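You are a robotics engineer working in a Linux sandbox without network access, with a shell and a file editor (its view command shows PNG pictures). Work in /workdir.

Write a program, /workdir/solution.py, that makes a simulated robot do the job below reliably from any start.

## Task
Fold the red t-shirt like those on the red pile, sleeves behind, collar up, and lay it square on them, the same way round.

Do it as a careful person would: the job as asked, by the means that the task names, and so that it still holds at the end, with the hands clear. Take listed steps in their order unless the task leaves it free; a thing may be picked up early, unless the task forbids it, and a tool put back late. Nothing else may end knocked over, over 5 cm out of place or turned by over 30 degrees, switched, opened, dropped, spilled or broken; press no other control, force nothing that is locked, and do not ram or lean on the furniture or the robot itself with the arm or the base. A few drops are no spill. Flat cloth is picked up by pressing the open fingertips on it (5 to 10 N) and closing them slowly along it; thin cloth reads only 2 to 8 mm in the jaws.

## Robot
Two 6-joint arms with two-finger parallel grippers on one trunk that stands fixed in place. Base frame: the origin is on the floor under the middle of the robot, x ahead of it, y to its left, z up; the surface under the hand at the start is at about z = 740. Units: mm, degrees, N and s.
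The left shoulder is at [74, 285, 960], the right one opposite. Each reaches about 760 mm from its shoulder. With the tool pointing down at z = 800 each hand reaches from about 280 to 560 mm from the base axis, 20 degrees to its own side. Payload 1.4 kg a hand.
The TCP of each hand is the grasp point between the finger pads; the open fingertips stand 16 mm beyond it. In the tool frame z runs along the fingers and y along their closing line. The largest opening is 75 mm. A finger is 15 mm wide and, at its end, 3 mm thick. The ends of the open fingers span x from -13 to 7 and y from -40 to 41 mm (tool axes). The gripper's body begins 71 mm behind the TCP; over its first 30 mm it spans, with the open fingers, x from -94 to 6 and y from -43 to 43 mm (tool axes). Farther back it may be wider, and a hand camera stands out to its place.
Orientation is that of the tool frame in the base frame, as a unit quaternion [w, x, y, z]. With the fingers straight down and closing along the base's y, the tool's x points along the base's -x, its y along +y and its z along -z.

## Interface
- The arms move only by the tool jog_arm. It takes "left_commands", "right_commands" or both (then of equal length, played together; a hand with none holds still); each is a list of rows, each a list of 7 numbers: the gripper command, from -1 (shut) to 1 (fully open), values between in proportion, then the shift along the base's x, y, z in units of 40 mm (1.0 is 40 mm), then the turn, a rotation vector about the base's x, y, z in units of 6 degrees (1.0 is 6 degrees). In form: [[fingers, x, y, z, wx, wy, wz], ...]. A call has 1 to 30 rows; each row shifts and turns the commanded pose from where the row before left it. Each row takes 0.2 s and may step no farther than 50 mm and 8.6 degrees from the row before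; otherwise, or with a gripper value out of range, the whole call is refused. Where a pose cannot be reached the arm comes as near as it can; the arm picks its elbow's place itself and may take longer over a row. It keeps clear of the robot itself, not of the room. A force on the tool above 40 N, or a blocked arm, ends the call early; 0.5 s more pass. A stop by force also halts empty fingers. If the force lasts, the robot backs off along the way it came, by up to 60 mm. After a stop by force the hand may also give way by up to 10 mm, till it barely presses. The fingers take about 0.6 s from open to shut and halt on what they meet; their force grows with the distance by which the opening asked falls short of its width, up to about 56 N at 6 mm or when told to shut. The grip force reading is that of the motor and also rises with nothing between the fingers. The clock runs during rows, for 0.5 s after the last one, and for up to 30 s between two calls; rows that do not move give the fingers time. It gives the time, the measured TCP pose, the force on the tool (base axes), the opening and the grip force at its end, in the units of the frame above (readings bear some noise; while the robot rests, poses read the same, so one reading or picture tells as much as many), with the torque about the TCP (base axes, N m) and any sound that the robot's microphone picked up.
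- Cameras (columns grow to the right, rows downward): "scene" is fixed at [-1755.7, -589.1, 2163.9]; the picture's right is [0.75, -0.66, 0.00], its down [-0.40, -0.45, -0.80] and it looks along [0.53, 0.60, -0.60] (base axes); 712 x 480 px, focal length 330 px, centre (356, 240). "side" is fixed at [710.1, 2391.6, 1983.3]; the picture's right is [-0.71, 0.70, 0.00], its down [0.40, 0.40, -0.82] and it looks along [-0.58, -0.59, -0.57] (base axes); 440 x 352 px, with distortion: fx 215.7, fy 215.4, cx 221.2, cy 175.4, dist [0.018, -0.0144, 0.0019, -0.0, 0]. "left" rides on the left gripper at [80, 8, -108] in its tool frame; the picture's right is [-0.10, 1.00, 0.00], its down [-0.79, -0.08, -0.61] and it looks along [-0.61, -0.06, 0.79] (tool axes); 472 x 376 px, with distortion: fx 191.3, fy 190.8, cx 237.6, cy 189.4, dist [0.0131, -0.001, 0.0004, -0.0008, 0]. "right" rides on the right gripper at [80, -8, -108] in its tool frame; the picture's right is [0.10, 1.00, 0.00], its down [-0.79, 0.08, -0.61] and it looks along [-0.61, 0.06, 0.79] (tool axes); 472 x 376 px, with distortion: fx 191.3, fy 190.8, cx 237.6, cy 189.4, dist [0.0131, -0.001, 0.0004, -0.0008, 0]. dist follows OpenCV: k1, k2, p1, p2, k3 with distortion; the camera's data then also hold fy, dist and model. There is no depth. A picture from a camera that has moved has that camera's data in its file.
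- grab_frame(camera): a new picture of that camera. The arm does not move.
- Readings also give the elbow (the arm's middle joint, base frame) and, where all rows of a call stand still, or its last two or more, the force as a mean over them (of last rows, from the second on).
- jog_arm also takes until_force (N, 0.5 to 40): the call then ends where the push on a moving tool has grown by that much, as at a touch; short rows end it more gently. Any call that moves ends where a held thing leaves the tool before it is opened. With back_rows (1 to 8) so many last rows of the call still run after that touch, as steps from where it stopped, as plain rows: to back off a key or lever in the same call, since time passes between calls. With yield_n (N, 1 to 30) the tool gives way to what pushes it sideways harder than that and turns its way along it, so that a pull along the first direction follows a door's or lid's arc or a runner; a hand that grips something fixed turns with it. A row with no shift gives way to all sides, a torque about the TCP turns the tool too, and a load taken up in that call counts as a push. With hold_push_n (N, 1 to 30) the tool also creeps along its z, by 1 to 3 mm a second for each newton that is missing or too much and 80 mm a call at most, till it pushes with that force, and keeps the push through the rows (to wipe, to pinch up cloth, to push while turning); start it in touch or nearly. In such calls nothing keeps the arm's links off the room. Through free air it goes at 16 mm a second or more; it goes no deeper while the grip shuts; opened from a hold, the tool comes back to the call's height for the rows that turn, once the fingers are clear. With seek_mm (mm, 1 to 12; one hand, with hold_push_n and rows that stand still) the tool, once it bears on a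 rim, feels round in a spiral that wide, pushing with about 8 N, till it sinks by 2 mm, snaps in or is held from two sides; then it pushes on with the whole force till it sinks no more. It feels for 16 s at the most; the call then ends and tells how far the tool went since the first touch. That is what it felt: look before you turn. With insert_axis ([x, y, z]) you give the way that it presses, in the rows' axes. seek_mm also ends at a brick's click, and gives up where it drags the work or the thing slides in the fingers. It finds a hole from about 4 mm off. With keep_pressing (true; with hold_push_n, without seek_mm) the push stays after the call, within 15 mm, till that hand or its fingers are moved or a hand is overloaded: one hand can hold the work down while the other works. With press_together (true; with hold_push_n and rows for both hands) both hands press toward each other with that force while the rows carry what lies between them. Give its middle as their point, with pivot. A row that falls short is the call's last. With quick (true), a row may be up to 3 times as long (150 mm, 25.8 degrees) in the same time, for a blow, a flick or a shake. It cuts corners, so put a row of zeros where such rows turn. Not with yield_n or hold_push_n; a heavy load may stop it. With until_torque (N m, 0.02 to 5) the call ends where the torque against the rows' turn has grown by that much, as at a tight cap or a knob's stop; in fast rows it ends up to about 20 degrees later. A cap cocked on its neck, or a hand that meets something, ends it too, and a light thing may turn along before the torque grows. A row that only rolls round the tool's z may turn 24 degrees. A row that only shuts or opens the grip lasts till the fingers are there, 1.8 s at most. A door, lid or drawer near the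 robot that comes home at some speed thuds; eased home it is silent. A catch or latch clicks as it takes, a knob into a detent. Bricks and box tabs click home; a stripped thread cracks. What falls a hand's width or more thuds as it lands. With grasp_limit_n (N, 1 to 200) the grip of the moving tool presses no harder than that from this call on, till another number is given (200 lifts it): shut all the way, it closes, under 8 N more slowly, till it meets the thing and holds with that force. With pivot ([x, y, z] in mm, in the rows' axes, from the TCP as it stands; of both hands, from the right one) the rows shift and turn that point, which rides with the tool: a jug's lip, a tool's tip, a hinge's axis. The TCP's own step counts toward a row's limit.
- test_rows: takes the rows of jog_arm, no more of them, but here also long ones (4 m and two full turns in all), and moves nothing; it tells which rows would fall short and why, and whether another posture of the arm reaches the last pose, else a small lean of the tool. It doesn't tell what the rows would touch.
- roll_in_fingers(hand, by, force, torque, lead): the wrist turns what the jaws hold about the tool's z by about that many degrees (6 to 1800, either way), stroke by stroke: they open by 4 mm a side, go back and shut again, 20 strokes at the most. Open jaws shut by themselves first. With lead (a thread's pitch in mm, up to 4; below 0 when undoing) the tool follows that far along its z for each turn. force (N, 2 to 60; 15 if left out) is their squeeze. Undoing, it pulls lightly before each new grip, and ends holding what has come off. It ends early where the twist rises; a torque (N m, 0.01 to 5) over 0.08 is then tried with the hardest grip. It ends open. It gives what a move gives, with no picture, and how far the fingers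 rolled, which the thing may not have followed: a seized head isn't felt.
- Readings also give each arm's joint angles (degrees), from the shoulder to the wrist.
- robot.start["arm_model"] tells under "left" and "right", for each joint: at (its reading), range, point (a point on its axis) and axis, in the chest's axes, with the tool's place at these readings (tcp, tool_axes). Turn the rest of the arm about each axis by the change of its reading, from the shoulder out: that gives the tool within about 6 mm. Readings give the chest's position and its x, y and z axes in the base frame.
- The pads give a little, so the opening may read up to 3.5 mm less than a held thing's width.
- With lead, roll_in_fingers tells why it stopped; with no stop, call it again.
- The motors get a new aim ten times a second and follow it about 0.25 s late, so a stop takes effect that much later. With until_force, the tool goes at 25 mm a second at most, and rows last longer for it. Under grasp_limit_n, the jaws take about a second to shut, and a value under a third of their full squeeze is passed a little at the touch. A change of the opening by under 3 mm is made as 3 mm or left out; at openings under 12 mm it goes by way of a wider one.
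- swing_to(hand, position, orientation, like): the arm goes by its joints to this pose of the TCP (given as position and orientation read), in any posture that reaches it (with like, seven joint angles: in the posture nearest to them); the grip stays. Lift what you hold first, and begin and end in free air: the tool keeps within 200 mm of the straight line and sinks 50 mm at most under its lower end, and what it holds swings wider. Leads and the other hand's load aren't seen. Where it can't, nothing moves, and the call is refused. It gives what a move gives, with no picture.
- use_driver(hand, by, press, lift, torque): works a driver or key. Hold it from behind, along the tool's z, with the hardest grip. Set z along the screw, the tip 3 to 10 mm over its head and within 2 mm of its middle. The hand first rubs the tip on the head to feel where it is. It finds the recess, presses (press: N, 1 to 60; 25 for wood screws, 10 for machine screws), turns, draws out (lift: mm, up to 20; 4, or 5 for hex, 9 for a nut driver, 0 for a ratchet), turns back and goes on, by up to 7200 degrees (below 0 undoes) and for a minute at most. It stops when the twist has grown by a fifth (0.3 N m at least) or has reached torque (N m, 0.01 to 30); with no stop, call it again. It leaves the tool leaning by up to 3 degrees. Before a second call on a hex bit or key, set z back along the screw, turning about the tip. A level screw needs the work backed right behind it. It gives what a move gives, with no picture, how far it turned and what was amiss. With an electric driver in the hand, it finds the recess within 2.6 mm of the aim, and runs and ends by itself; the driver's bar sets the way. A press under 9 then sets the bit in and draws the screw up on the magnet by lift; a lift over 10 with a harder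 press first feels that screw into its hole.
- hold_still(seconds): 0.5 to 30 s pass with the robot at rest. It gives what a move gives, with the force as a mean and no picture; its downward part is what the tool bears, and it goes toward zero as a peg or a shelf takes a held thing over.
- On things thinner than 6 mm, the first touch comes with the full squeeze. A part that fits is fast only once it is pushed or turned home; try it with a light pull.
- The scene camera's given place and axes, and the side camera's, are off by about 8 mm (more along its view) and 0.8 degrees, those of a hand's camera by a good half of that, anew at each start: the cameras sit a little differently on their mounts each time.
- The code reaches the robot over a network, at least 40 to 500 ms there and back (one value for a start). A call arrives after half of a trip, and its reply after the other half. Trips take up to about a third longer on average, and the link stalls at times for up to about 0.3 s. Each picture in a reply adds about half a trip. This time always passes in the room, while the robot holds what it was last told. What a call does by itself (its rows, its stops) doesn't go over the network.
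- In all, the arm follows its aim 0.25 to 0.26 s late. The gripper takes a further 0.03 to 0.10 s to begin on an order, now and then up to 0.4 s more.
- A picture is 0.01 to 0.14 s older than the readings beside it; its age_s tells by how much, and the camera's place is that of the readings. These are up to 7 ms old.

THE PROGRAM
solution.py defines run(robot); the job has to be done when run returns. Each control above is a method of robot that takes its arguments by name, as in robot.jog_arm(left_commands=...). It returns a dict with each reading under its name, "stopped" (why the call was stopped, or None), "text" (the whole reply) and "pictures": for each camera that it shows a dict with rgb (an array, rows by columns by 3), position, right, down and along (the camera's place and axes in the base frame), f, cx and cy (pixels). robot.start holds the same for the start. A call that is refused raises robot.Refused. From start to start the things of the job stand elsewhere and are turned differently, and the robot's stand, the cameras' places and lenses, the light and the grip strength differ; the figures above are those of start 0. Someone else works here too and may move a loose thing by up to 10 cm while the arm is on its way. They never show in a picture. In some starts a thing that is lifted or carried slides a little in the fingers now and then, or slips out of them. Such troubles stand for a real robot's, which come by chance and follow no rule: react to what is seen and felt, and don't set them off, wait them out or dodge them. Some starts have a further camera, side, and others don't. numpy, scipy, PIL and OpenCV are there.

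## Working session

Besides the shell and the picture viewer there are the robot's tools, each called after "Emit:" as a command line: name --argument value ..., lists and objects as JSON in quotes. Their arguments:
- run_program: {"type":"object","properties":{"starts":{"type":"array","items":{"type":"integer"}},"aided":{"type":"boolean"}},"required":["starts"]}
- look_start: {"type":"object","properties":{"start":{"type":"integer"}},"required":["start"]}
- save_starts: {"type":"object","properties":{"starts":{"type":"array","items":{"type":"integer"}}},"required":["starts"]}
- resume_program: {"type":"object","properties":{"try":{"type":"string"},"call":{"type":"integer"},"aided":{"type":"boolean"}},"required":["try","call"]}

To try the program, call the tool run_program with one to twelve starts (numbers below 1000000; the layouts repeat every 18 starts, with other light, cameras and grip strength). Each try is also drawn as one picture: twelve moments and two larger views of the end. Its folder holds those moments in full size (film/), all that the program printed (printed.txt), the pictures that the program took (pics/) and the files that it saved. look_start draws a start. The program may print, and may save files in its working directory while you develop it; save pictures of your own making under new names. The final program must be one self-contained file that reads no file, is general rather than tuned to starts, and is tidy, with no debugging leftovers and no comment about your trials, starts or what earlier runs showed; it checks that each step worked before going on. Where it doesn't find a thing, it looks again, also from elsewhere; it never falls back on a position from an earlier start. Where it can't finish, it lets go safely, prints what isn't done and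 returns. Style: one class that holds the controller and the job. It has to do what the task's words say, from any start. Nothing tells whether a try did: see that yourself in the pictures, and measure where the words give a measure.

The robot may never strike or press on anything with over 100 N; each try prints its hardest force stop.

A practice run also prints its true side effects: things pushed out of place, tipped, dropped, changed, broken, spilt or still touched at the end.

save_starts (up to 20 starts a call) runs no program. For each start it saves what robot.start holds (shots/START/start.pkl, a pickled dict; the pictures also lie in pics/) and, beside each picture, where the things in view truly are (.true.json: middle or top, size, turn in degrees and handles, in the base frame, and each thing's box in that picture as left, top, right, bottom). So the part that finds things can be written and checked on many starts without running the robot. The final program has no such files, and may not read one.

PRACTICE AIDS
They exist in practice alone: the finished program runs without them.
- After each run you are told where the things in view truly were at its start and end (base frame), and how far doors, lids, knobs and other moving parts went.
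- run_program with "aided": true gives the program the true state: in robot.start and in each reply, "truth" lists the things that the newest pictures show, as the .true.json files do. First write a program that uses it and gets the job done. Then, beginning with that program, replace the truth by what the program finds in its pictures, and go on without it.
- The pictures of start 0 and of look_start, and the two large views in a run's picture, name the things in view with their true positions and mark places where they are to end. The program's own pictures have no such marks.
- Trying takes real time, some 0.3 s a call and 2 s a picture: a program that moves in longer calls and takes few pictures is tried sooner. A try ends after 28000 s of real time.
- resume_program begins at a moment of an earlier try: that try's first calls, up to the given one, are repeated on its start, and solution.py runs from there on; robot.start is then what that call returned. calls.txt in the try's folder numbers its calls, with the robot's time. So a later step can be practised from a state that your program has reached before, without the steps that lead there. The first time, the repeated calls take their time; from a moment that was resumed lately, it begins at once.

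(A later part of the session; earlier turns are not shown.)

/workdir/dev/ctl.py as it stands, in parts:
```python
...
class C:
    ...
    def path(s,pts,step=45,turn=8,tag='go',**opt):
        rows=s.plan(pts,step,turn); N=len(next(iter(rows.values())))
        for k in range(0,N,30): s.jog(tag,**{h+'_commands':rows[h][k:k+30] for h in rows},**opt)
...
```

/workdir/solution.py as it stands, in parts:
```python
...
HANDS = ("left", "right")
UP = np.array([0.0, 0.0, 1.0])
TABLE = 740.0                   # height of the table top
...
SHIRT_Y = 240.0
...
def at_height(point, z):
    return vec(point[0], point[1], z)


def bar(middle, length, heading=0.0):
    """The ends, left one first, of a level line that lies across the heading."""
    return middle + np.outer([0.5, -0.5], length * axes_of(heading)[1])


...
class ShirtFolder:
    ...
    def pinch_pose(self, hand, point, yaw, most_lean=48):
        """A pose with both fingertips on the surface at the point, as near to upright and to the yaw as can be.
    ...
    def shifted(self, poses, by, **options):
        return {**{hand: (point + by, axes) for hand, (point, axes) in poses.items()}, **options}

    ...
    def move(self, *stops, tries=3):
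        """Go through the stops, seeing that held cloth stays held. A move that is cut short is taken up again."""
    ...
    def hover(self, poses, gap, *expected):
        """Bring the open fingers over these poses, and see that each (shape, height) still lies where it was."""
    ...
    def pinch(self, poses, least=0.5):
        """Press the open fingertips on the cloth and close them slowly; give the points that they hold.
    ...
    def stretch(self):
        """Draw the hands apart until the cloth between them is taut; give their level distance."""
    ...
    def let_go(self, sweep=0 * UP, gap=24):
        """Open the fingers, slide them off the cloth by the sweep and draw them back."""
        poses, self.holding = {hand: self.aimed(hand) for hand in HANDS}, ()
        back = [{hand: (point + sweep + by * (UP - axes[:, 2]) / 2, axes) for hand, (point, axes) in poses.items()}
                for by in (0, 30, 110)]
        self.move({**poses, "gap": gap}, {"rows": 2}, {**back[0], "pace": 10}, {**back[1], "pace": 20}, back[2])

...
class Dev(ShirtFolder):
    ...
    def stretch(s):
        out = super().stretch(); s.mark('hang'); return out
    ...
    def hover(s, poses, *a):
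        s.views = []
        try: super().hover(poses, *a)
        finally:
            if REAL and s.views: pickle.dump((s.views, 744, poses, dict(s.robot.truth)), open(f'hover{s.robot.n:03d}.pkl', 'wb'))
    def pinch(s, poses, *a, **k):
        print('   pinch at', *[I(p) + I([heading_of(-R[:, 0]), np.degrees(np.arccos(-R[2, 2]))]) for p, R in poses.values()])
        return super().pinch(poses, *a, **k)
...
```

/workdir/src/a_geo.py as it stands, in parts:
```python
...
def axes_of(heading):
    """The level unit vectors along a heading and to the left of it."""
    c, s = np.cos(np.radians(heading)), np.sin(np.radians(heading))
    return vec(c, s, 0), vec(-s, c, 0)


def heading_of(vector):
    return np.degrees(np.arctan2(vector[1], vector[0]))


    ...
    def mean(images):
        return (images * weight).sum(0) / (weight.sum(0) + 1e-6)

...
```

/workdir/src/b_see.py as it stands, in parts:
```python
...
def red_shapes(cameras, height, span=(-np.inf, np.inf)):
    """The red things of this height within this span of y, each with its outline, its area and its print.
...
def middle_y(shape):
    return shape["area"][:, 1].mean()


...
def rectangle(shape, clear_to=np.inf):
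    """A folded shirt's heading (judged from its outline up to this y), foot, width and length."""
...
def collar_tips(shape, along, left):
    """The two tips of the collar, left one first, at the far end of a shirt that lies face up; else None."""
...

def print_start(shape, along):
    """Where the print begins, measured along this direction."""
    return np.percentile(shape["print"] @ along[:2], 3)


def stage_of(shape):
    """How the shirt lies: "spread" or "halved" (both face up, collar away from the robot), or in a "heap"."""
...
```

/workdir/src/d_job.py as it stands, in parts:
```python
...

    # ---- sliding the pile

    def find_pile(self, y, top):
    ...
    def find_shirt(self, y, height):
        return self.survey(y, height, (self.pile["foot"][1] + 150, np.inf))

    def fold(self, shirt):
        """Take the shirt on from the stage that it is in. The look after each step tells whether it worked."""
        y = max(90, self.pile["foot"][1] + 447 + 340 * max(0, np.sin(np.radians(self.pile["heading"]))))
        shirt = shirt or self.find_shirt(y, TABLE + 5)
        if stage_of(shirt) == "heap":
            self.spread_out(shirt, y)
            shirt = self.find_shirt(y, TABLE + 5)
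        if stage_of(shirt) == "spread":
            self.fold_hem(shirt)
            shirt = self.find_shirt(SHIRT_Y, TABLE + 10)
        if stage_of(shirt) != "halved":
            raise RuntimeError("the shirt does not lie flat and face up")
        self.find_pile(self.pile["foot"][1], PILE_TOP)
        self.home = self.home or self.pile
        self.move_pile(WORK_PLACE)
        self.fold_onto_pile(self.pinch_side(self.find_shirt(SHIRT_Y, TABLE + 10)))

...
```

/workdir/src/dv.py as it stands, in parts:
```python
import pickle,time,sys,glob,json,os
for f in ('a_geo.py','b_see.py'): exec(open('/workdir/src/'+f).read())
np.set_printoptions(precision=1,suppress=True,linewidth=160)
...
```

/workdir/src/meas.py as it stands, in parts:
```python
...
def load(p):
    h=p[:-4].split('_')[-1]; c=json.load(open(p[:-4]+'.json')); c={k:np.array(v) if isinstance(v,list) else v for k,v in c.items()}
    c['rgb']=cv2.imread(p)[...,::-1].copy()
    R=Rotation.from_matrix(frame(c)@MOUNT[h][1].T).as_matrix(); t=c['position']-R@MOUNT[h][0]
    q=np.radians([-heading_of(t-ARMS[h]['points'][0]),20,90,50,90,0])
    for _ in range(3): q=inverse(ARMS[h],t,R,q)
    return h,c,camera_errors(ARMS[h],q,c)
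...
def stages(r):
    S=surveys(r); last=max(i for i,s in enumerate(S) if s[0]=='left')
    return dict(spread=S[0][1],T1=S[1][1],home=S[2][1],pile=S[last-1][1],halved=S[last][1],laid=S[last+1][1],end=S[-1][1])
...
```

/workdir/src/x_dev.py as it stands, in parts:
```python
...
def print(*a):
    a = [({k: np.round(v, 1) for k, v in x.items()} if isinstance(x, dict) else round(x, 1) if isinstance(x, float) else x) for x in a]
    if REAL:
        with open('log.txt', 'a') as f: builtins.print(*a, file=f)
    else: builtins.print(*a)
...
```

View /workdir/v/a.png

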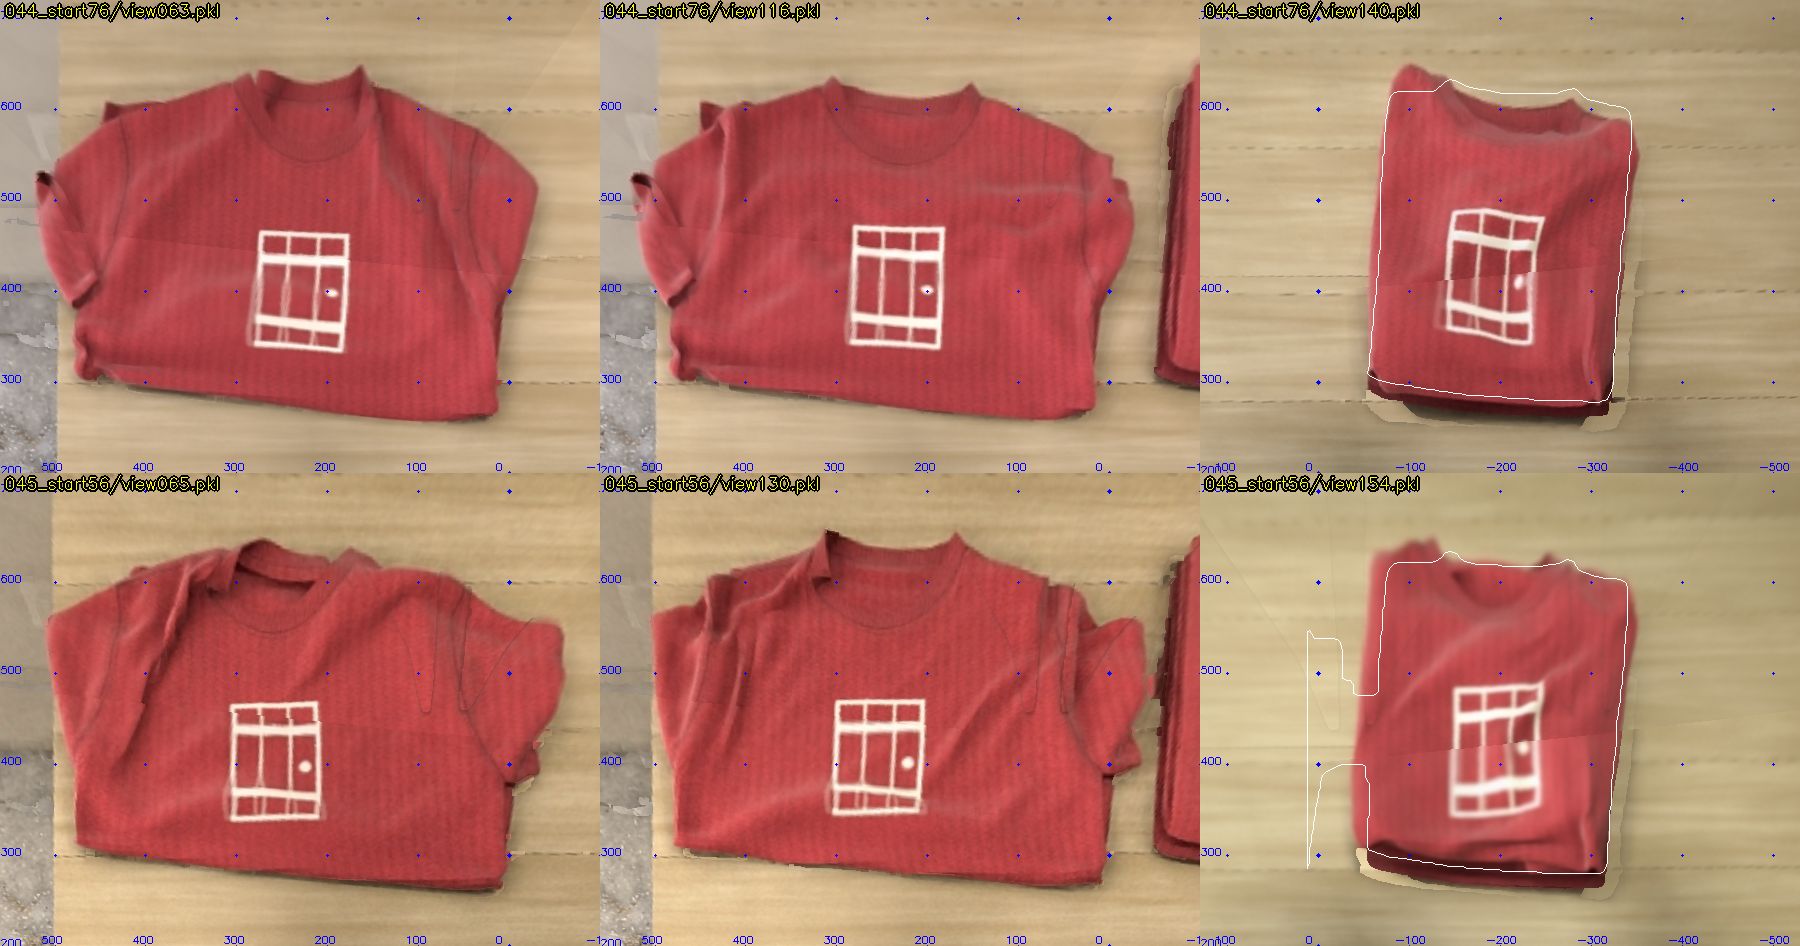

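```bash
cd /workdir; for r in 039_start113 039_start108 039_start117; do echo $r; awk '/ push /{p=1} /saved pushed/{p=0} /saved laid/{p=1} p' runs/$r/log.txt | grep -v -e '   view' -e REL| cut -c1-200 | head -64; done
```

```text
039_start113
   push [ 417.2 -593.6    0. ] [ 29.1 133.8   0. ] -4.0 190
   tool z [ 64.4   2.6 -76.4] gap 14.0 from [ 389.8 -795.5  746.9] reach 0111111
#72 746s t139.1 r[387 -797 752] e[-3 0 4] w13.2
#73 747s t140.2 r[385 -789 751] e[-1 -22 17] w13.0
#74 748s t141.2 r[382 -763 751] e[-3 -34 16] w13.2
#75 751s t142.3 r[385 -732 749] e[-4 -34 16] w13.2
#76 753s t143.5 r[393 -692 749] e[0 -34 15] w13.2
#77 756s t144.9 r[403 -658 750] e[1 -55 15] w13.2 stops so far: 1, the hardest at 40 N stopped in row 3 (right hand): the force on the tool passed its limit at 40 N (the reading
#78 758s t146.1 r[404 -633 747] e[2 -30 13] w13.2 stops so far: 1, the hardest at 40 N
#79 761s t147.8 r[404 -631 862] e[1 4 -5] w13.2 stops so far: 1, the hardest at 40 N
#80 762s t148.6 l[260 330 1000] e[1 0 0] w8.6 stops so far: 1, the hardest at 40 N
#81 766s t151.9 r[258 -539 1028] e[2 2 -1] w8.4 stops so far: 1, the hardest at 40 N
#83 769s t153.5 r[259 -359 1027] e[2 4 -3] w8.4 stops so far: 1, the hardest at 40 N
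#85 772s t155.4 r[405 -477 1087] e[-2 5 -3] w8.4 stops so far: 1, the hardest at 40 N
   push [ 440. -480.    0.] [ 21.1 141.9   0. ] -2.1 190
   tool z [  7.1   8.6 -99.4] gap 64.0 from [ 417.1 -676.7  743.6] reach 0111111
#87 781s t161.2 r[418 -673 747] e[0 5 3] w63.5 stops so far: 1, the hardest at 40 N
#88 783s t162.3 r[420 -656 746] e[2 -9 8] w63.5 stops so far: 1, the hardest at 40 N
#89 785s t163.4 r[421 -625 745] e[3 -16 7] w63.5 stops so far: 1, the hardest at 40 N
#90 787s t164.4 r[427 -599 744] e[4 -21 6] w63.5 stops so far: 1, the hardest at 40 N
#91 790s t165.6 r[434 -557 744] e[6 -22 5] w63.5 stops so far: 1, the hardest at 40 N
#92 793s t166.9 r[442 -499 743] e[8 -22 5] w63.5 stops so far: 1, the hardest at 40 N
#93 796s t168.5 r[429 -505 859] e[-3 4 -5] w63.5 stops so far: 1, the hardest at 40 N
#94 797s t169.3 l[260 330 1000] e[1 0 0] w8.6 stops so far: 1, the hardest at 40 N
#95 801s t172.6 r[256 -454 1030] e[0 3 0] w7.0 stops so far: 1, the hardest at 40 N
#97 804s t174.6 r[253 -210 1027] e[-3 5 -3] w7.0 stops so far: 1, the hardest at 40 N
#99 807s t176.4 r[405 -331 1087] e[-2 5 -3] w7.0 stops so far: 1, the hardest at 40 N
   push [ 460.9 -353.3    0. ] [ 13.1 157.2   0. ] -1.4 190
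   tool z [  0.5   8.7 -99.6] gap 64.0 from [ 444.9 -549.7  741.1] reach 1111111
#101 816s t182.6 r[444 -545 744] e[-1 5 3] w63.7 stops so far: 1, the hardest at 40 N
#102 818s t183.6 r[449 -529 741] e[2 -9 5] w63.7 stops so far: 1, the hardest at 40 N
#103 820s t184.8 r[454 -491 741] e[4 -11 5] w63.7 stops so far: 1, the hardest at 40 N
#104 822s t185.9 r[458 -462 740] e[6 -17 4] w63.7 stops so far: 1, the hardest at 40 N
#105 825s t187.1 r[461 -415 740] e[7 -16 3] w63.7 stops so far: 1, the hardest at 40 N
#106 833s t188.5 r[465 -350 739] e[6 -15 3] w63.7 stops so far: 1, the hardest at 40 N
#107 840s t190.2 r[451 -364 858] e[-4 3 -3] w63.7 stops so far: 1, the hardest at 40 N
#108 841s t191.0 l[260 330 1000] e[0 0 0] w8.6 stops so far: 1, the hardest at 40 N
#109 845s t194.3 r[256 -301 1027] e[0 3 -2] w7.6 stops so far: 1, the hardest at 40 N
#111 849s t196.3 r[257 -60 1031] e[2 3 0] w7.6 stops so far: 1, the hardest at 40 N
#113 853s t198.1 r[406 -180 1089] e[-3 5 -1] w7.6 stops so far: 1, the hardest at 40 N
#115 859s t201.2 r[261 -326 999] e[1 4 -1] w7.6 stops so far: 1, the hardest at 40 N
#116 861s t202.0 l[256 361 1030] e[-1 0 -1] w8.6 stops so far: 1, the hardest at 40 N
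#118 864s t204.0 l[254 117 1031] e[-1 -2 1] w8.6 stops so far: 1, the hardest at 40 N
#120 868s t206.0 l[408 238 1093] e[1 -1 3] w8.6 stops so far: 1, the hardest at 40 N
== saved laid 139
#140 1585s t273.7 l[260 331 995] e[0 1 -5] w16.2 stops so far: 1, the hardest at 40 N
#141 1588s t276.5 r[256 -310 1029] e[0 -3 -1] w7.6 stops so far: 1, the hardest at 40 N
#143 1592s t278.4 r[256 -67 1031] e[0 -2 1] w7.6 stops so far: 1, the hardest at 40 N
#145 1595s t280.2 r[405 -185 1090] e[-3 1 0] w7.6 stops so far: 1, the hardest at 40 N
   push [ 476.8 -201.5    0. ] [ -22.4 -130.5   -0. ] 4.0 190
   tool z [  6.2  -9.3 -99.4] gap 64.0 from [502.1  -6.  743.6] reach 0011111
#147 1603s t285.6 r[504 -4 747] e[0 0 3] w64.3 stops so far: 1, the hardest at 40 N
#148 1604s t286.6 r[501 -33 744] e[1 2 4] w64.3 stops so far: 1, the hardest at 40 N
#149 1611s t287.7 r[499 -60 742] e[4 14 3] w64.3 stops so far: 1, the hardest at 40 N
#150 1629s t288.7 r[495 -83 743] e[7 18 3] w64.3 stops so far: 1, the hardest at 40 N
#151 1649s t289.8 r[487 -120 742] e[8 21 2] w64.3 stops so far: 1, the hardest at 40 N
#152 1675s t291.1 r[474 -173 742] e[9 20 2] w64.3 stops so far: 1, the hardest at 40 N
#153 1694s t292.7 r[462 -162 859] e[-3 -1 -4] w64.3 stops so far: 1, the hardest at 40 N
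#154 1694s t293.6 l[260 330 995] e[0 0 -5] w16.2 stops so far: 1, the hardest at 40 N
#155 1698s t296.6 r[254 -438 1028] e[-1 -1 -2] w8.9 stops so far: 1, the hardest at 40 N
#157 1702s t298.6 r[254 -196 1029] e[-2 -1 -1] w8.9 stops so far: 1, the hardest at 40 N
#159 1705s t300.4 r[407 -316 1090] e[0 1 0] w8.9 stops so far: 1, the hardest at 40 N
   push [ 470.1 -318.1    0. ] [ -34.6 -137.8   -0. ] 3.4 190
   tool z [  0.   -8.7 -99.6] gap 64.0 from [ 502.7 -121.   741.1] reach 1111111
039_start108
   push [ 499.4 -561.5    0. ] [-11.  121.8   0. ] -1.8 190
   tool z [ 74.3   2.9 -66.9] gap 14.0 from [ 510.6 -758.4  747.9] reach 0111111
#72 748s t156.8 r[509 -760 754] e[-1 0 6] w13.3
#73 750s t158.3 r[508 -749 748] e[-3 -19 16] w13.3
#74 751s t159.7 r[504 -722 748] e[-4 -30 15] w13.3
#75 753s t161.1 r[503 -695 747] e[-3 -30 15] w13.3
#76 757s t162.5 r[503 -659 747] e[1 -30 14] w13.3
#77 760s t164.0 r[500 -608 747] e[5 -27 13] w13.3
   push [ 505.7 -459.9    0. ] [-23.8 132.5   0. ] -0.4 190
   tool z [ 41.1   5.  -91. ] gap 19.6 from [ 526.8 -658.9  746.3] reach 0111111
#86 789s t183.3 r[527 -659 751] e[0 1 5] w19.8
#87 790s t184.7 r[528 -644 746] e[-1 -15 10] w19.5
#88 792s t186.0 r[531 -611 745] e[2 -19 9] w19.5
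#89 795s t187.4 r[529 -588 745] e[5 -25 8] w19.5
#90 798s t189.0 r[523 -548 744] e[7 -25 8] w19.5
#91 802s t190.6 r[515 -494 744] e[9 -24 7] w19.5
   push [ 492.1 -344.8    0. ] [-28.3 149.6   0. ] 0.0 190
   tool z [  0.8   8.7 -99.6] gap 64.0 from [ 514.1 -544.5  741.1] reach 0111111
#100 835s t210.9 r[515 -543 742] e[0 2 1] w64.2
#101 838s t212.4 r[518 -517 740] e[1 -1 4] w64.2
#102 840s t213.8 r[519 -486 740] e[2 -10 4] w64.2
#103 843s t215.2 r[516 -456 739] e[5 -13 4] w64.2
#104 848s t216.9 r[509 -414 739] e[6 -16 3] w64.2
#105 856s t218.7 r[498 -354 738] e[7 -15 3] w64.2
== saved laid 137
   push [ 479.6 -206.8    0. ] [  11.6 -118.7    0. ] 1.8 190
   tool z [ -0.8  -8.7 -99.6] gap 64.0 from [468.8  -8.1 741.1] reach 0111111
#145 1720s t327.8 r[470 -8 745] e[0 0 4] w63.9
#146 1722s t329.2 r[466 -34 739] e[-1 5 2] w63.9
#147 1729s t330.5 r[467 -60 740] e[2 15 2] w63.5
#148 1746s t332.0 r[470 -81 739] e[3 19 2] w63.9
#149 1763s t333.3 r[472 -117 739] e[4 20 2] w63.9
#150 1786s t334.9 r[475 -164 739] e[4 20 2] w63.9
   push [ 491.8 -314.2    0. ] [   6.5 -123.8    0. ] 1.4 190
   tool z [ -0.4  -8.7 -99.6] gap 64.0 from [ 485.5 -116.8  741.1] reach 1111111
#159 1815s t353.4 r[484 -118 745] e[-1 0 4] w63.5
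#160 1816s t354.7 r[484 -142 738] e[-1 5 1] w63.5
#161 1822s t356.1 r[485 -171 738] e[2 14 1] w63.5
#162 1837s t357.5 r[488 -191 738] e[4 20 1] w63.5
#163 1858s t358.8 r[490 -230 738] e[5 19 1] w63.5
#164 1879s t360.5 r[492 -278 738] e[6 20 1] w63.5
   push [ 502. -431.    0.] [  -3.4 -130.5   -0. ] 0.5 190
   tool z [ -0.   -8.7 -99.6] gap 64.0 from [ 505.2 -234.1  741.1] reach 1111111
#173 1909s t378.8 r[508 -234 743] e[3 0 3] w64.2
#174 1910s t380.2 r[505 -258 737] e[1 6 1] w64.2
#175 1918s t381.5 r[505 -290 738] e[0 12 1] w64.2
#176 1933s t382.9 r[506 -315 738] e[2 16 0] w64.2
#177 1949s t384.3 r[507 -350 738] e[4 19 1] w64.2
#178 1969s t385.9 r[503 -406 738] e[2 16 1] w64.2
039_start117
   push [ 549.1 -527.8    0. ] [-52.5 166.8   0. ] -0.6 190
   tool z [ 73.8  -9.6 -66.8] gap 14.0 from [ 590.3 -727.9  747.9] reach 0111111
#72 740s t145.9 r[590 -729 751] e[0 0 2] w14.0
#73 741s t147.1 r[592 -717 749] e[0 -18 17] w14.0
#74 743s t148.4 r[595 -671 745] e[4 -13 13] w13.7
#75 745s t149.5 r[584 -645 748] e[6 -23 17] w13.7
#76 748s t150.8 r[569 -593 748] e[8 -22 16] w14.0
#77 751s t152.3 r[550 -527 748] e[10 -21 16] w14.0
   push [ 526.2 -374.9    0. ] [-31.2  90.    0. ] 1.2 190
   tool z [ 28.4   4.7 -95.8] gap 28.8 from [ 572.  -579.5  745.9] reach 0111111
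#86 775s t168.8 r[575 -582 749] e[2 -1 3] w27.4
#87 776s t170.1 r[581 -557 745] e[4 -7 8] w27.4
#88 778s t171.2 r[581 -524 741] e[4 -9 4] w27.0
#89 781s t172.8 r[581 -516 745] e[10 -20 8] w29.9
#90 784s t174.0 r[574 -493 746] e[11 -24 9] w29.9
#91 786s t175.1 r[564 -454 745] e[12 -23 11] w29.9
   push [ 506.6 -298.8    0. ] [-40.1 103.4   0. ] 0.4 190
   tool z [  7.8   8.  -99.4] gap 64.0 from [ 558.3 -501.5  743.6] reach 0111111
#100 809s t192.1 r[560 -503 749] e[2 0 5] w64.1
#101 811s t193.2 r[564 -477 744] e[2 -5 6] w64.1
#102 813s t194.3 r[566 -448 743] e[5 -12 5] w64.1
#103 815s t195.4 r[562 -435 744] e[10 -21 7] w64.1
#104 818s t196.5 r[551 -404 744] e[11 -21 6] w64.1
#105 823s t197.9 r[537 -362 743] e[12 -22 6] w64.1
== saved laid 137
   push [ 487.9 -210.6    0. ] [  44.3 -159.9    0. ] 0.9 190
   tool z [ -0.9  -8.7 -99.6] gap 64.0 from [453.1  -9.3 741.1] reach 1111111
#145 1549s t296.4 r[452 -9 744] e[-2 0 3] w64.1
#146 1550s t297.6 r[452 -30 742] e[2 10 5] w64.1
#147 1556s t298.9 r[455 -61 742] e[4 19 5] w64.1
#148 1573s t300.0 r[463 -92 742] e[3 23 4] w64.1
#149 1594s t301.3 r[475 -141 741] e[3 22 4] w64.1
#150 1623s t302.8 r[491 -208 740] e[2 19 3] w64.1
   push [ 516.1 -356.4    0. ] [  46.6 -172.3    0. ] 0.3 190
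   tool z [ -0.6  -8.7 -99.6] gap 64.0 from [ 481.4 -156.5  741.1] reach 1111111
#159 1653s t318.9 r[482 -156 746] e[1 1 5] w64.1
#160 1655s t320.0 r[482 -179 741] e[3 8 3] w64.1
#161 1661s t321.3 r[484 -211 741] e[4 16 4] w64.1
#162 1678s t322.4 r[494 -247 740] e[2 19 3] w64.1
#163 1699s t323.7 r[506 -300 741] e[1 17 4] w64.1
#164 1722s t325.2 r[524 -368 741] e[1 18 3] w64.1
```

```bash
cd /workdir; grep -i -n "stop\|force" runs/038_start108/calls.txt runs/038_start113/calls.txt | cut -c1-300 | head; head -c 600 runs/038_start108/calls.txt; grep -l -i "force\|stopped" runs/0[34]*/log.txt; nproc; uptime
```

```text
1 2.1 s jog_arm
2 2.5 s grab_frame
3 3.1 s grab_frame
4 5.0 s jog_arm
5 5.5 s grab_frame
6 6.1 s grab_frame
7 8.6 s jog_arm
8 9.0 s grab_frame
9 9.6 s grab_frame
10 13.5 s jog_arm
11 13.9 s grab_frame
12 14.5 s grab_frame
13 20.6 s jog_arm
14 21.0 s grab_frame
15 21.7 s grab_frame
16 25.7 s jog_arm
17 26.1 s grab_frame
18 26.8 s grab_frame
19 46.8 s jog_arm
20 47.3 s grab_frame
21 47.9 s grab_frame
22 50.2 s jog_arm
23 53.4 s jog_arm
24 59.5 s jog_arm
25 60.7 s jog_arm
26 61.9 s jog_arm
27 63.1 s jog_arm
28 68.0 s jog_arm
29 76.3 s jog_arm
30 77.7 s jog_arm
31 80.7 s jog_arm
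32 82.8 s jog_arm
runs/031_start36/log.txt
runs/031_start42/log.txt
runs/031_start45/log.txt
runs/031_start47/log.txt
runs/032_start36/log.txt
runs/033_start40/log.txt
runs/034_start48/log.txt
runs/034_start50/log.txt
runs/035_start54/log.txt
runs/036_start55/log.txt
runs/037_start58/log.txt
runs/039_start113/log.txt
runs/040_start75/log.txt
runs/040_start76/log.txt
runs/042_start49/log.txt
runs/042_start77/log.txt
runs/042_start95/log.txt
2
 00:50:20 up 16:06,  0 users,  load average: 0.00, 0.02, 0.00
```

```bash
cd /workdir; for f in runs/03[3-9]*/log.txt runs/04*/log.txt; do n=$(grep -n -m1 "stopped in row" $f | cut -d: -f1); if [ -n "$n" ]; then echo $f; sed -n "$((n-3)),$((n+1))p" $f | cut -c1-190; fi; done
```

```text
runs/033_start40/log.txt
#114 888s t202.2 l[282 110 812] e[-1 0 2] w39.8
   pinch at [282 110 740][2 0]
#115 902s t203.6 l[285 107 742] e[3 -3 15] w39.6
#116 931s t206.2 l[285 105 746] e[3 -5 21] w14.3 stopped in row 5 (left hand): the held thing left the tool; the commanded pose is now the 
#117 955s t208.4 l[286 105 742] e[3 -5 17] w2.0
runs/034_start48/log.txt
#112 874s t211.9 l[287 89 811] e[0 2 1] w56.3
   pinch at [287 88 740][-3 0]
#113 887s t213.4 l[290 86 742] e[2 -1 14] w56.3
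#114 919s t216.5 l[290 84 746] e[2 -3 20] w20.6 stopped in row 6 (left hand): the held thing left the tool; the commanded pose is now the 
#115 945s t219.2 l[291 82 742] e[3 -5 17] w6.4
runs/034_start50/log.txt
#114 799s t205.0 l[279 83 812] e[0 3 2] w55.9
   pinch at [279 80 740][0 0]
#115 811s t206.4 l[279 80 744] e[0 0 16] w55.6
#116 834s t208.8 l[278 79 748] e[-1 -1 23] w28.9 stopped in row 5 (left hand): the held thing left the tool; the commanded pose is now the 
#117 873s t211.4 l[280 78 744] e[1 -2 19] w6.5
runs/035_start54/log.txt
   cal [ 0.6 -0.1  0.  -1.6  1.6  0.5 -3.3 -1.8  0.3] [-0.   0.   0.  -1.1  0.1  2.7  1.8 -4.1  1.1]
   pinch at [394 246 740][11 0] [501 -55 740][31 3]
#22 74s t37.8 l[395 246 741] e[1 -1 13] w37.8 r[506 -53 742] e[4 1 13] w38.4
#23 107s t40.4 l[395 246 743] e[1 0 18] w11.8 r[505 -51 744] e[3 3 18] w7.6 stopped in row 5 (left hand): the held thing left the tool; the commanded pose is now the 
#24 133s t42.5 l[396 246 741] e[1 -1 16] w3.4 r[505 -52 741] e[4 3 16] w3.1
runs/036_start55/log.txt
#100 838s t171.8 l[281 96 806] e[-4 0 -4] w56.4
   pinch at [285 95 740][-5 0]
#101 850s t173.3 l[283 93 742] e[-2 -2 14] w56.4
#102 880s t176.3 l[282 95 745] e[-2 0 20] w22.0 stopped in row 6 (left hand): the held thing left the tool; the commanded pose is now the 
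#103 907s t178.9 l[284 92 743] e[-1 -3 18] w4.8
runs/037_start58/log.txt
   view041 spread {'heading': -1.0, 'foot': array([241.4,  70.4,   0. ]), 'width': 436.8, 'length': 478.3} [558 58 742][334 272 771] [248 -140 768] [628 -160 741] [707 288 750] open 0.58 top
   pinch at [477 268 740][90 0] [491 -140 740][90 0]
#45 391s t89.2 l[482 269 740] e[4 1 12] w39.6 r[492 -138 738] e[1 2 10] w40.2
#46 459s t97.5 l[486 264 742] e[9 -4 18] w7.2 r[494 -140 739] e[3 0 15] w6.6 stopped in row 6 (left hand): the held thing left the tool; the commanded pose is now the 
#47 486s t99.9 l[486 265 739] e[9 -2 15] w3.3 r[495 -140 737] e[4 0 12] w2.1
runs/039_start113/log.txt
   view042 spread {'heading': -2.5, 'foot': array([234.2,  79.6,   0. ]), 'width': 462.0, 'length': 492.2} [525 63 742][283 317 742] [240 -131 752] [663 -172 741] [668 322 741] open 0.62 top
   pinch at [469 284 740][90 0] [479 -148 740][90 0]
#46 473s t84.2 l[471 284 742] e[2 0 13] w40.2 r[481 -148 740] e[2 0 11] w40.2
#47 536s t91.9 l[474 281 744] e[5 -2 18] w7.0 r[486 -149 741] e[7 0 16] w6.2 stopped in row 6 (left hand): the held thing left the tool; the commanded pose is now the 
#48 558s t94.2 l[474 281 741] e[6 -2 16] w3.5 r[486 -148 739] e[7 0 14] w2.7
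runs/040_start75/log.txt
#114 816s t250.1 l[289 90 811] e[1 2 1] w56.2
   pinch at [289 88 740][2 0]
#115 830s t252.0 l[293 85 742] e[4 -3 14] w56.2
#116 866s t256.1 l[294 81 745] e[5 -7 20] w13.7 stopped in row 7 (left hand): the held thing left the tool; the commanded pose is now the 
#117 893s t259.1 l[295 80 743] e[6 -7 17] w5.1
runs/040_start76/log.txt
   view040 spread {'heading': 2.0, 'foot': array([258.8,  62.1,   0. ]), 'width': 411.0, 'length': 481.5} [564 66 742][305 287 762] [251 -128 756] [630 -140 753] [720 280 748] open 0.55 top 
   pinch at [493 261 740][90 0] [502 -120 740][90 0]
#44 402s t90.7 l[497 260 741] e[3 0 13] w39.5 r[507 -120 742] e[5 0 13] w37.7
#45 435s t94.2 l[499 257 743] e[6 -3 18] w10.9 r[508 -119 744] e[6 1 18] w6.1 stopped in row 6 (left hand): the held thing left the tool; the commanded pose is now the 
#46 457s t96.7 l[501 258 739] e[7 -2 15] w2.2 r[508 -118 740] e[6 2 15] w2.3
runs/042_start49/log.txt
#115 614s t214.1 l[279 99 810] e[1 4 0] w56.4
   pinch at [278 94 740][2 0]
#116 627s t215.7 l[278 96 742] e[1 1 14] w56.2
#117 658s t219.6 l[279 87 744] e[1 -7 19] w14.3 stopped in row 7 (left hand): the held thing left the tool; the commanded pose is now the 
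#118 684s t222.4 l[281 88 742] e[3 -6 16] w3.6
runs/042_start77/log.txt
#130 640s t223.6 l[284 95 811] e[-2 2 1] w55.9
   pinch at [287 93 740][-4 0]
#131 651s t225.1 l[287 93 743] e[1 0 14] w55.9
#132 675s t228.0 l[287 92 745] e[1 -1 20] w19.0 stopped in row 6 (left hand): the held thing left the tool; the commanded pose is now the 
#133 710s t230.6 l[288 90 743] e[1 -3 18] w7.4
runs/042_start95/log.txt
   cal [ 0.9 -0.2 -0.2 -2.2  0.4 -1.5 -2.1  4.1 -2.4] [ 0.1  0.1 -0.3 -1.3  1.6 -0.8  4.3 -0.7 -1.2]
   pinch at [389 244 740][16 0] [522 -49 741][36 9]
#22 43s t32.7 l[392 244 741] e[3 0 12] w38.1 r[524 -49 743] e[1 1 14] w38.4
#23 63s t35.8 l[391 244 743] e[2 0 18] w8.1 r[524 -46 745] e[2 3 19] w7.5 stopped in row 5 (left hand): the held thing left the tool; the commanded pose is now the 
#24 78s t37.9 l[392 244 741] e[3 0 16] w3.0 r[524 -47 743] e[2 3 17] w3.0
```

```bash
cd /workdir/src; cat > t16.py <<'E'
from dv import *
import re
from meas import stages
for d in sorted(glob.glob('/workdir/runs/03[1-9]*')+glob.glob('/workdir/runs/04[02]*')):
    if os.path.exists(d+'/log.txt'):
        F=sorted(glob.glob(d+'/view*.pkl')); H=[x for x in (pickle.load(open(f,'rb')) for f in F) if x[1]==750]
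        S=[x[2] for x in H]; rel=[l.strip()[:75] for l in open(d+'/log.txt') if l.strip().startswith('REL')][:1]
    else:
        s=stages(d); S=[min(red_shapes(s[k],750,(-60,900)),key=lambda s:abs(middle_y(s)-240)) for k in ('T1','halved')]; rel=''
    out=[]
    for sh in S:
        try:
            t=collar_tips(sh,*axes_of(rectangle(sh)['heading'])); out.append(None if t is None else (round(np.linalg.norm(t[0]-t[1])), round(heading_of(t.mean(0)-sh['print'].mean(0))-rectangle(sh)['heading'])))
        except Exception as e: out.append('x')
    print(d[14:],out,*rel)
E
python3 t16.py
```

```text
031_start36 [(145, 2), (145, 1)] REL corners [153 -126] [177 120] [-171 73] [-173 -134] neck [166 9] own [12
031_start42 [(148, 3), (149, 1)] REL corners [156 -128] [163 141] [-184 131] [-156 -137] neck [164 19] own [
031_start45 [(146, -2), (146, -3)] REL corners [144 -148] [175 136] [-173 124] [-170 -123] neck [170 10] own [
031_start47 [(145, -2), (145, -3)] REL corners [160 -117] [151 150] [-164 129] [-165 -135] neck [163 17] own [
032_start36 [(151, -2), (151, -4)] REL NR[-184 -123] FR[146 -129] FL[150 168] NL[-186 113] neck [152 31] own [
032_start37 [None]
032_start46 [(148, -4), (149, -6)] REL NR[-194 -113] FR[113 -138] FL[137 161] NL[-177 130] neck [142 12] own [
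032_start47 [(147, 1), (148, -1)] REL NR[-170 -147] FR[146 -120] FL[138 161] NL[-205 125] neck [151 16] own [
033_start37 [(148, -6), (148, -6)] REL NR[-163 -134] FR[167 -120] FL[159 145] NL[-197 113] neck [167 18] own [
033_start40 [(147, 4), (150, 3)] REL NR[-157 -139] FR[168 -146] FL[193 128] NL[-156 112] neck [184 8] own [1
033_start52 [(148, 2), (147, 0)] REL NR[-168 -148] FR[168 -114] FL[126 157] NL[-206 117] neck [165 7] own [9
033_start53 [(142, -3), (142, -4)] REL NR[-165 -138] FR[149 -135] FL[163 135] NL[-191 122] neck [156 25] own [
034_start44 [(145, 2), (145, 0)] REL NR[-187 -156] FR[157 -134] FL[163 134] NL[-173 125] neck [145 -13] own 
034_start48 [(142, -3), (143, -5)] REL NR[-171 -143] FR[143 -138] FL[164 148] NL[-177 129] neck [140 -8] own [
034_start49 [(147, -1), (147, -3)] REL NR[-167 -148] FR[152 -122] FL[178 134] NL[-174 132] neck [121 13] own [
034_start50 [(146, 1), (148, 0)] REL NR[-181 -147] FR[154 -129] FL[168 141] NL[-187 125] neck [152 -4] own [
035_start51 [(144, -3), (144, -4)] REL NR[-173 -120] FR[140 -114] FL[146 154] NL[-171 146] neck [153 -2] own [
035_start54 [(145, 2), (147, 2)] REL NR[-183 -125] FR[158 -117] FL[159 151] NL[-174 137] neck [139 2] own [1
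035_start63 [(143, 2), (142, 0)] REL NR[-174 -128] FR[166 -125] FL[171 151] NL[-161 136] neck [152 -9] own [
035_start65 [(152, 1), (152, 0)] REL NR[-179 -117] FR[149 -123] FL[162 149] NL[-174 147] neck [147 -4] own [
036_start55 [(149, -6), (149, -7)] REL NR[-160 -138] FR[158 -126] FL[165 149] NL[-181 138] neck [138 4] own [7
036_start59 [(146, -2), (145, -4)] REL NR[-171 -142] FR[148 -143] FL[158 147] NL[-188 125] neck [158 -6] own [
036_start60 [(150, 1), (151, -1)] REL NR[-174 -141] FR[156 -140] FL[161 152] NL[-175 120] neck [149 0] own [1
036_start71 [(150, -3), (150, -4)] REL NR[-164 -128] FR[143 -140] FL[178 150] NL[-171 133] neck [160 -11] own 
037_start56 [(104, -5), None] REL NR[-180 -126] FR[143 -134] FL[147 124] NL[-156 135] neck [156 -16] own 
037_start57 [(146, -2), (146, -4)] REL NR[-164 -121] FR[163 -135] FL[196 134] NL[-162 127] neck [185 -10] own 
037_start58 [(144, 2), (141, 1)] REL NR[-172 -129] FR[151 -104] FL[162 142] NL[-176 125] neck [143 -3] own [
037_start61 [(149, -4), (147, -4)] REL NR[-173 -135] FR[155 -108] FL[166 135] NL[-171 139] neck [161 -25] own 
038_start108 [(142, -1), (142, -1)]
038_start109 [(149, -2), (148, -4)]
038_start113 [(125, 0), (128, 0)]
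038_start117 [(144, -2), (144, -2)]
039_start108 [(149, 1), (149, 1)] REL NR[-180 -132] FR[142 -122] FL[164 132] NL[-164 131] neck [149 -6] own [
039_start113 [(148, -3), (147, -4)] REL NR[-170 -130] FR[145 -109] FL[162 147] NL[-190 124] neck [162 0] own [8
039_start117 [(147, 0), (147, -1)] REL NR[-166 -126] FR[164 -123] FL[185 140] NL[-153 125] neck [172 -14] own 
039_start95 [(149, -3), (148, -4)] REL NR[-172 -130] FR[159 -114] FL[160 137] NL[-193 127] neck [124 9] own [7
040_start75 [(149, 1), (150, 0)] REL NR[-178 -116] FR[156 -121] FL[177 131] NL[-173 137] neck [147 -8] own [
040_start76 [(127, 6), (127, 6)] REL NR[-188 -125] FR[122 -128] FL[174 113] NL[-192 104] neck [164 16] own [
040_start77 [(145, 0), (147, -1)] REL NR[-174 -141] FR[145 -109] FL[161 138] NL[-170 127] neck [119 10] own [
040_start81 [(148, 4), (148, 1)] REL NR[-179 -130] FR[153 -120] FL[161 148] NL[-177 120] neck [156 -5] own [
042_start49 [(153, 2), (149, 1)] REL NR[-168 -121] FR[179 -96] FL[173 134] NL[-168 130] neck [154 -6] own [1
042_start75 [(139, 3), (138, 2)] REL NR[-170 -125] FR[151 -138] FL[197 133] NL[-172 108] neck [188 1] own [6
042_start77 [(147, -4), (147, -5)] REL NR[-159 -136] FR[159 -145] FL[176 131] NL[-159 119] neck [182 -17] own 
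042_start95 [(145, -3), (146, -3)] REL NR[-161 -137] FR[166 -107] FL[193 124] NL[-155 122] neck [151 0] own [9
```

```bash
cd /workdir/src; mkdir -p old/v38; cp [a-e]_*.py old/v38/; python3 - <<'E'
p='b_see.py'; s=open(p).read()
s=s.replace('''def print_start(shape, along):''','''def collar_is_flat(shape):
    """Waves in the shoulders hide the collar's tips or draw them together."""
    tips = collar_tips(shape, *axes_of(rectangle(shape)["heading"]))
    return tips is not None and np.linalg.norm(tips[0] - tips[1]) > 137


def print_start(shape, along):''')
open(p,'w').write(s)
p='d_job.py'; s=open(p).read()
s=s.replace('''    # ---- sliding the pile
''','''    def smooth_shoulders(self, shirt):
        """Pinch both shoulders of the halved shirt and draw them apart."""
        heading = rectangle(shirt)["heading"]
        points = bar(at_height(shirt["print"].mean(0), TABLE) + 140 * axes_of(heading)[0], 380, heading)
        poses = {hand: self.pinch_pose(hand, point, heading) for hand, point in zip(HANDS, points)}
        self.hover(poses, 50, (shirt, TABLE + 10))
        self.pinch(poses)
        self.move(self.shifted(poses, 10 * UP, pace=15))
        self.stretch()
        self.let_go()

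    # ---- sliding the pile
''')
s=s.replace('''        if stage_of(shirt) != "halved":
''','''        if stage_of(shirt) == "halved" and not collar_is_flat(shirt):
            self.smooth_shoulders(shirt)
            shirt = self.find_shirt(SHIRT_Y, TABLE + 10)
        if stage_of(shirt) != "halved":
''')
open(p,'w').write(s)
E
sh ../mkfinal; python3 undefined.py | grep -v "unused local" | head; python3 -c "import ast;ast.parse(open('/workdir/solution.py').read())"; diff old/v38/d_job.py d_job.py; wc -l ../solution.py
```

```text
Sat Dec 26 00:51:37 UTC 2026
unused globals {'run'}
missing attrs set()
unused {'__init__', 'work'}
52a53,63
>     def smooth_shoulders(self, shirt):
>         """Pinch both shoulders of the halved shirt and draw them apart."""
>         heading = rectangle(shirt)["heading"]
>         points = bar(at_height(shirt["print"].mean(0), TABLE) + 140 * axes_of(heading)[0], 380, heading)
>         poses = {hand: self.pinch_pose(hand, point, heading) for hand, point in zip(HANDS, points)}
>         self.hover(poses, 50, (shirt, TABLE + 10))
>         self.pinch(poses)
>         self.move(self.shifted(poses, 10 * UP, pace=15))
>         self.stretch()
>         self.let_go()
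> 
222a234,236
>             shirt = self.find_shirt(SHIRT_Y, TABLE + 10)
>         if stage_of(shirt) == "halved" and not collar_is_flat(shirt):
>             self.smooth_shoulders(shirt)
1031 ../solution.py
```

Emit:
run_program --starts '[120,121,122,123]'

```text
start 120: the program ran to its end; ended at 324 s after 154 calls; force stops 0; side effects: none; picture: runs/046_start120/film.png
truly, at the start (base frame, mm): red t-shirt middle [399.0, -39.0, 756.0], its own corners (two of the hem, then the upper outer ends) [[419.0, 350.0, 743.0], [539.0, 2.0, 742.0], [531.0, -127.0, 741.0], [457.0, -194.0, 741.0]], the middle of its top edge [244.0, -224.0, 746.0], 33% lying open; folded red t-shirt middle [423.0, -475.0, 769.0], turned -85.0 degrees; folded red t-shirt middle [426.0, -466.0, 749.0], turned -87.0 degrees
truly, at the end (base frame, mm): red t-shirt middle [418.0, -468.0, 793.0], its own corners (two of the hem, then the upper outer ends) [[539.0, -446.0, 781.0], [534.0, -513.0, 798.0], [468.0, -436.0, 793.0], [486.0, -517.0, 781.0]], the middle of its top edge [584.0, -463.0, 781.0], 28% lying open; folded red t-shirt middle [437.0, -467.0, 769.0], turned -85.0 degrees; folded red t-shirt middle [437.0, -462.0, 749.0], turned -86.0 degrees

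start 121: the program ran to its end; ended at 304 s after 158 calls; force stops 0; side effects: none; picture: runs/046_start121/film.png
truly, at the start (base frame, mm): red t-shirt middle [424.0, 45.0, 756.0], its own corners (two of the hem, then the upper outer ends) [[479.0, 431.0, 743.0], [567.0, 73.0, 742.0], [548.0, -55.0, 741.0], [468.0, -114.0, 741.0]], the middle of its top edge [253.0, -125.0, 746.0], 33% lying open
truly, at the end (base frame, mm): red t-shirt middle [489.0, -434.0, 791.0], its own corners (two of the hem, then the upper outer ends) [[596.0, -409.0, 787.0], [568.0, -514.0, 785.0], [540.0, -391.0, 795.0], [595.0, -472.0, 780.0]], the middle of its top edge [660.0, -417.0, 746.0], 29% lying open; folded red t-shirt middle [460.0, -433.0, 769.0], turned -86.0 degrees; folded red t-shirt middle [462.0, -428.0, 749.0], turned -87.0 degrees
Not done: the shirt folded neatly on the pile (it sticks out over the pile).

start 122: the program ran to its end; ended at 336 s after 156 calls; force stops 0; side effects: none; picture: runs/046_start122/film.png
truly, at the start (base frame, mm): red t-shirt middle [429.0, -25.0, 756.0], its own corners (two of the hem, then the upper outer ends) [[533.0, 351.0, 743.0], [575.0, -16.0, 742.0], [539.0, -140.0, 741.0], [452.0, -189.0, 741.0]], the middle of its top edge [237.0, -171.0, 746.0], 33% lying open; folded red t-shirt middle [426.0, -471.0, 769.0], turned -86.0 degrees; folded red t-shirt middle [430.0, -464.0, 749.0], turned -89.0 degrees
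truly, at the end (base frame, mm): red t-shirt middle [436.0, -470.0, 792.0], its own corners (two of the hem, then the upper outer ends) [[559.0, -447.0, 784.0], [552.0, -492.0, 795.0], [506.0, -444.0, 792.0], [511.0, -521.0, 780.0]], the middle of its top edge [571.0, -451.0, 782.0], 27% lying open; folded red t-shirt middle [444.0, -462.0, 769.0], turned -87.0 degrees; folded red t-shirt middle [445.0, -459.0, 749.0], turned -87.0 degrees

start 123: the program ran to its end; ended at 322 s after 181 calls; force stops 0; side effects: none; picture: runs/046_start123/film.png
truly, at the start (base frame, mm): red t-shirt middle [387.0, -48.0, 756.0], its own corners (two of the hem, then the upper outer ends) [[406.0, 342.0, 743.0], [527.0, -7.0, 742.0], [519.0, -136.0, 741.0], [446.0, -203.0, 741.0]], the middle of its top edge [232.0, -233.0, 746.0], 33% lying open
truly, at the end (base frame, mm): red t-shirt middle [468.0, -549.0, 791.0], its own corners (two of the hem, then the upper outer ends) [[609.0, -524.0, 781.0], [590.0, -606.0, 793.0], [533.0, -509.0, 793.0], [540.0, -583.0, 780.0]], the middle of its top edge [646.0, -533.0, 781.0], 29% lying open; folded red t-shirt middle [488.0, -541.0, 769.0], turned -87.0 degrees; folded red t-shirt middle [489.0, -538.0, 749.0], turned -88.0 degrees
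```

```bash
cd /workdir/src; python3 meas.py 046; cat fin.py
```

```text
046_start120  142  141  142  140  139  138 | -133 -132 -131 -128 -134 -132 |  333  343  330  340  312 |  131    5  276
        pile  205  210  214  219  136  134 | -135 -134 -134 -135 -134 -135 |  326  339  332  342  327 |  114    0  354 [ 294.  -183.8] -4.6
046_start121  133  134  135  134  134  132 | -134 -130 -132 -132 -136 -139 |  368  353  340  346  343 |  180   15  274
        pile  212  216  220  225  228  135 | -136 -134 -135 -136 -136 -136 |  323  337  329  337  325 |  111   -0  365 [ 298.6 -190.9] -4.3
046_start122  128  130  130  129  128  126 | -139 -135 -134 -132 -133 -130 |  351  365  340  340  338 |  148    0  269
        pile  219  224  230  235  240  137 | -135 -133 -133 -134 -134 -134 |  327  344  334  343  331 |  113   -0  374 [ 292.8 -196.7] -5.4
046_start123  134  137  138  137  136  136 | -132 -133 -133 -134 -138 -136 |  323  334  315  324  319 |  123    8  276
        pile  209  214  220  225  135  134 | -135 -134 -133 -135 -135 -134 |  322  335  329  338  326 |  113    0  361 [ 299.3 -186.7] -5.4
# sheet of the survey after laying and of the last survey, for final-build runs
import sys,glob,cv2,numpy as np,os,re
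rows=[]
for r in [d for a in sys.argv[1:] for d in sorted(glob.glob(f'/workdir/runs/{a}*'))]:
    P=sorted(glob.glob(r+'/pics/*_[lr]*.png')); hands=[p[-8:-4] for p in P]
    last_left=max(i for i,h in enumerate(hands) if h=='left')
    S=P[last_left+2:last_left+5]+P[-3:]
    ims=[cv2.imread(p)[:280] for p in S]
    cv2.putText(ims[0],os.path.basename(r),(5,20),0,.6,(0,255,255),2)
    rows.append(np.hstack([ims[i] for i in (0,1,2,4)]))
cv2.imwrite('/workdir/v/a.png',np.vstack(rows))
```

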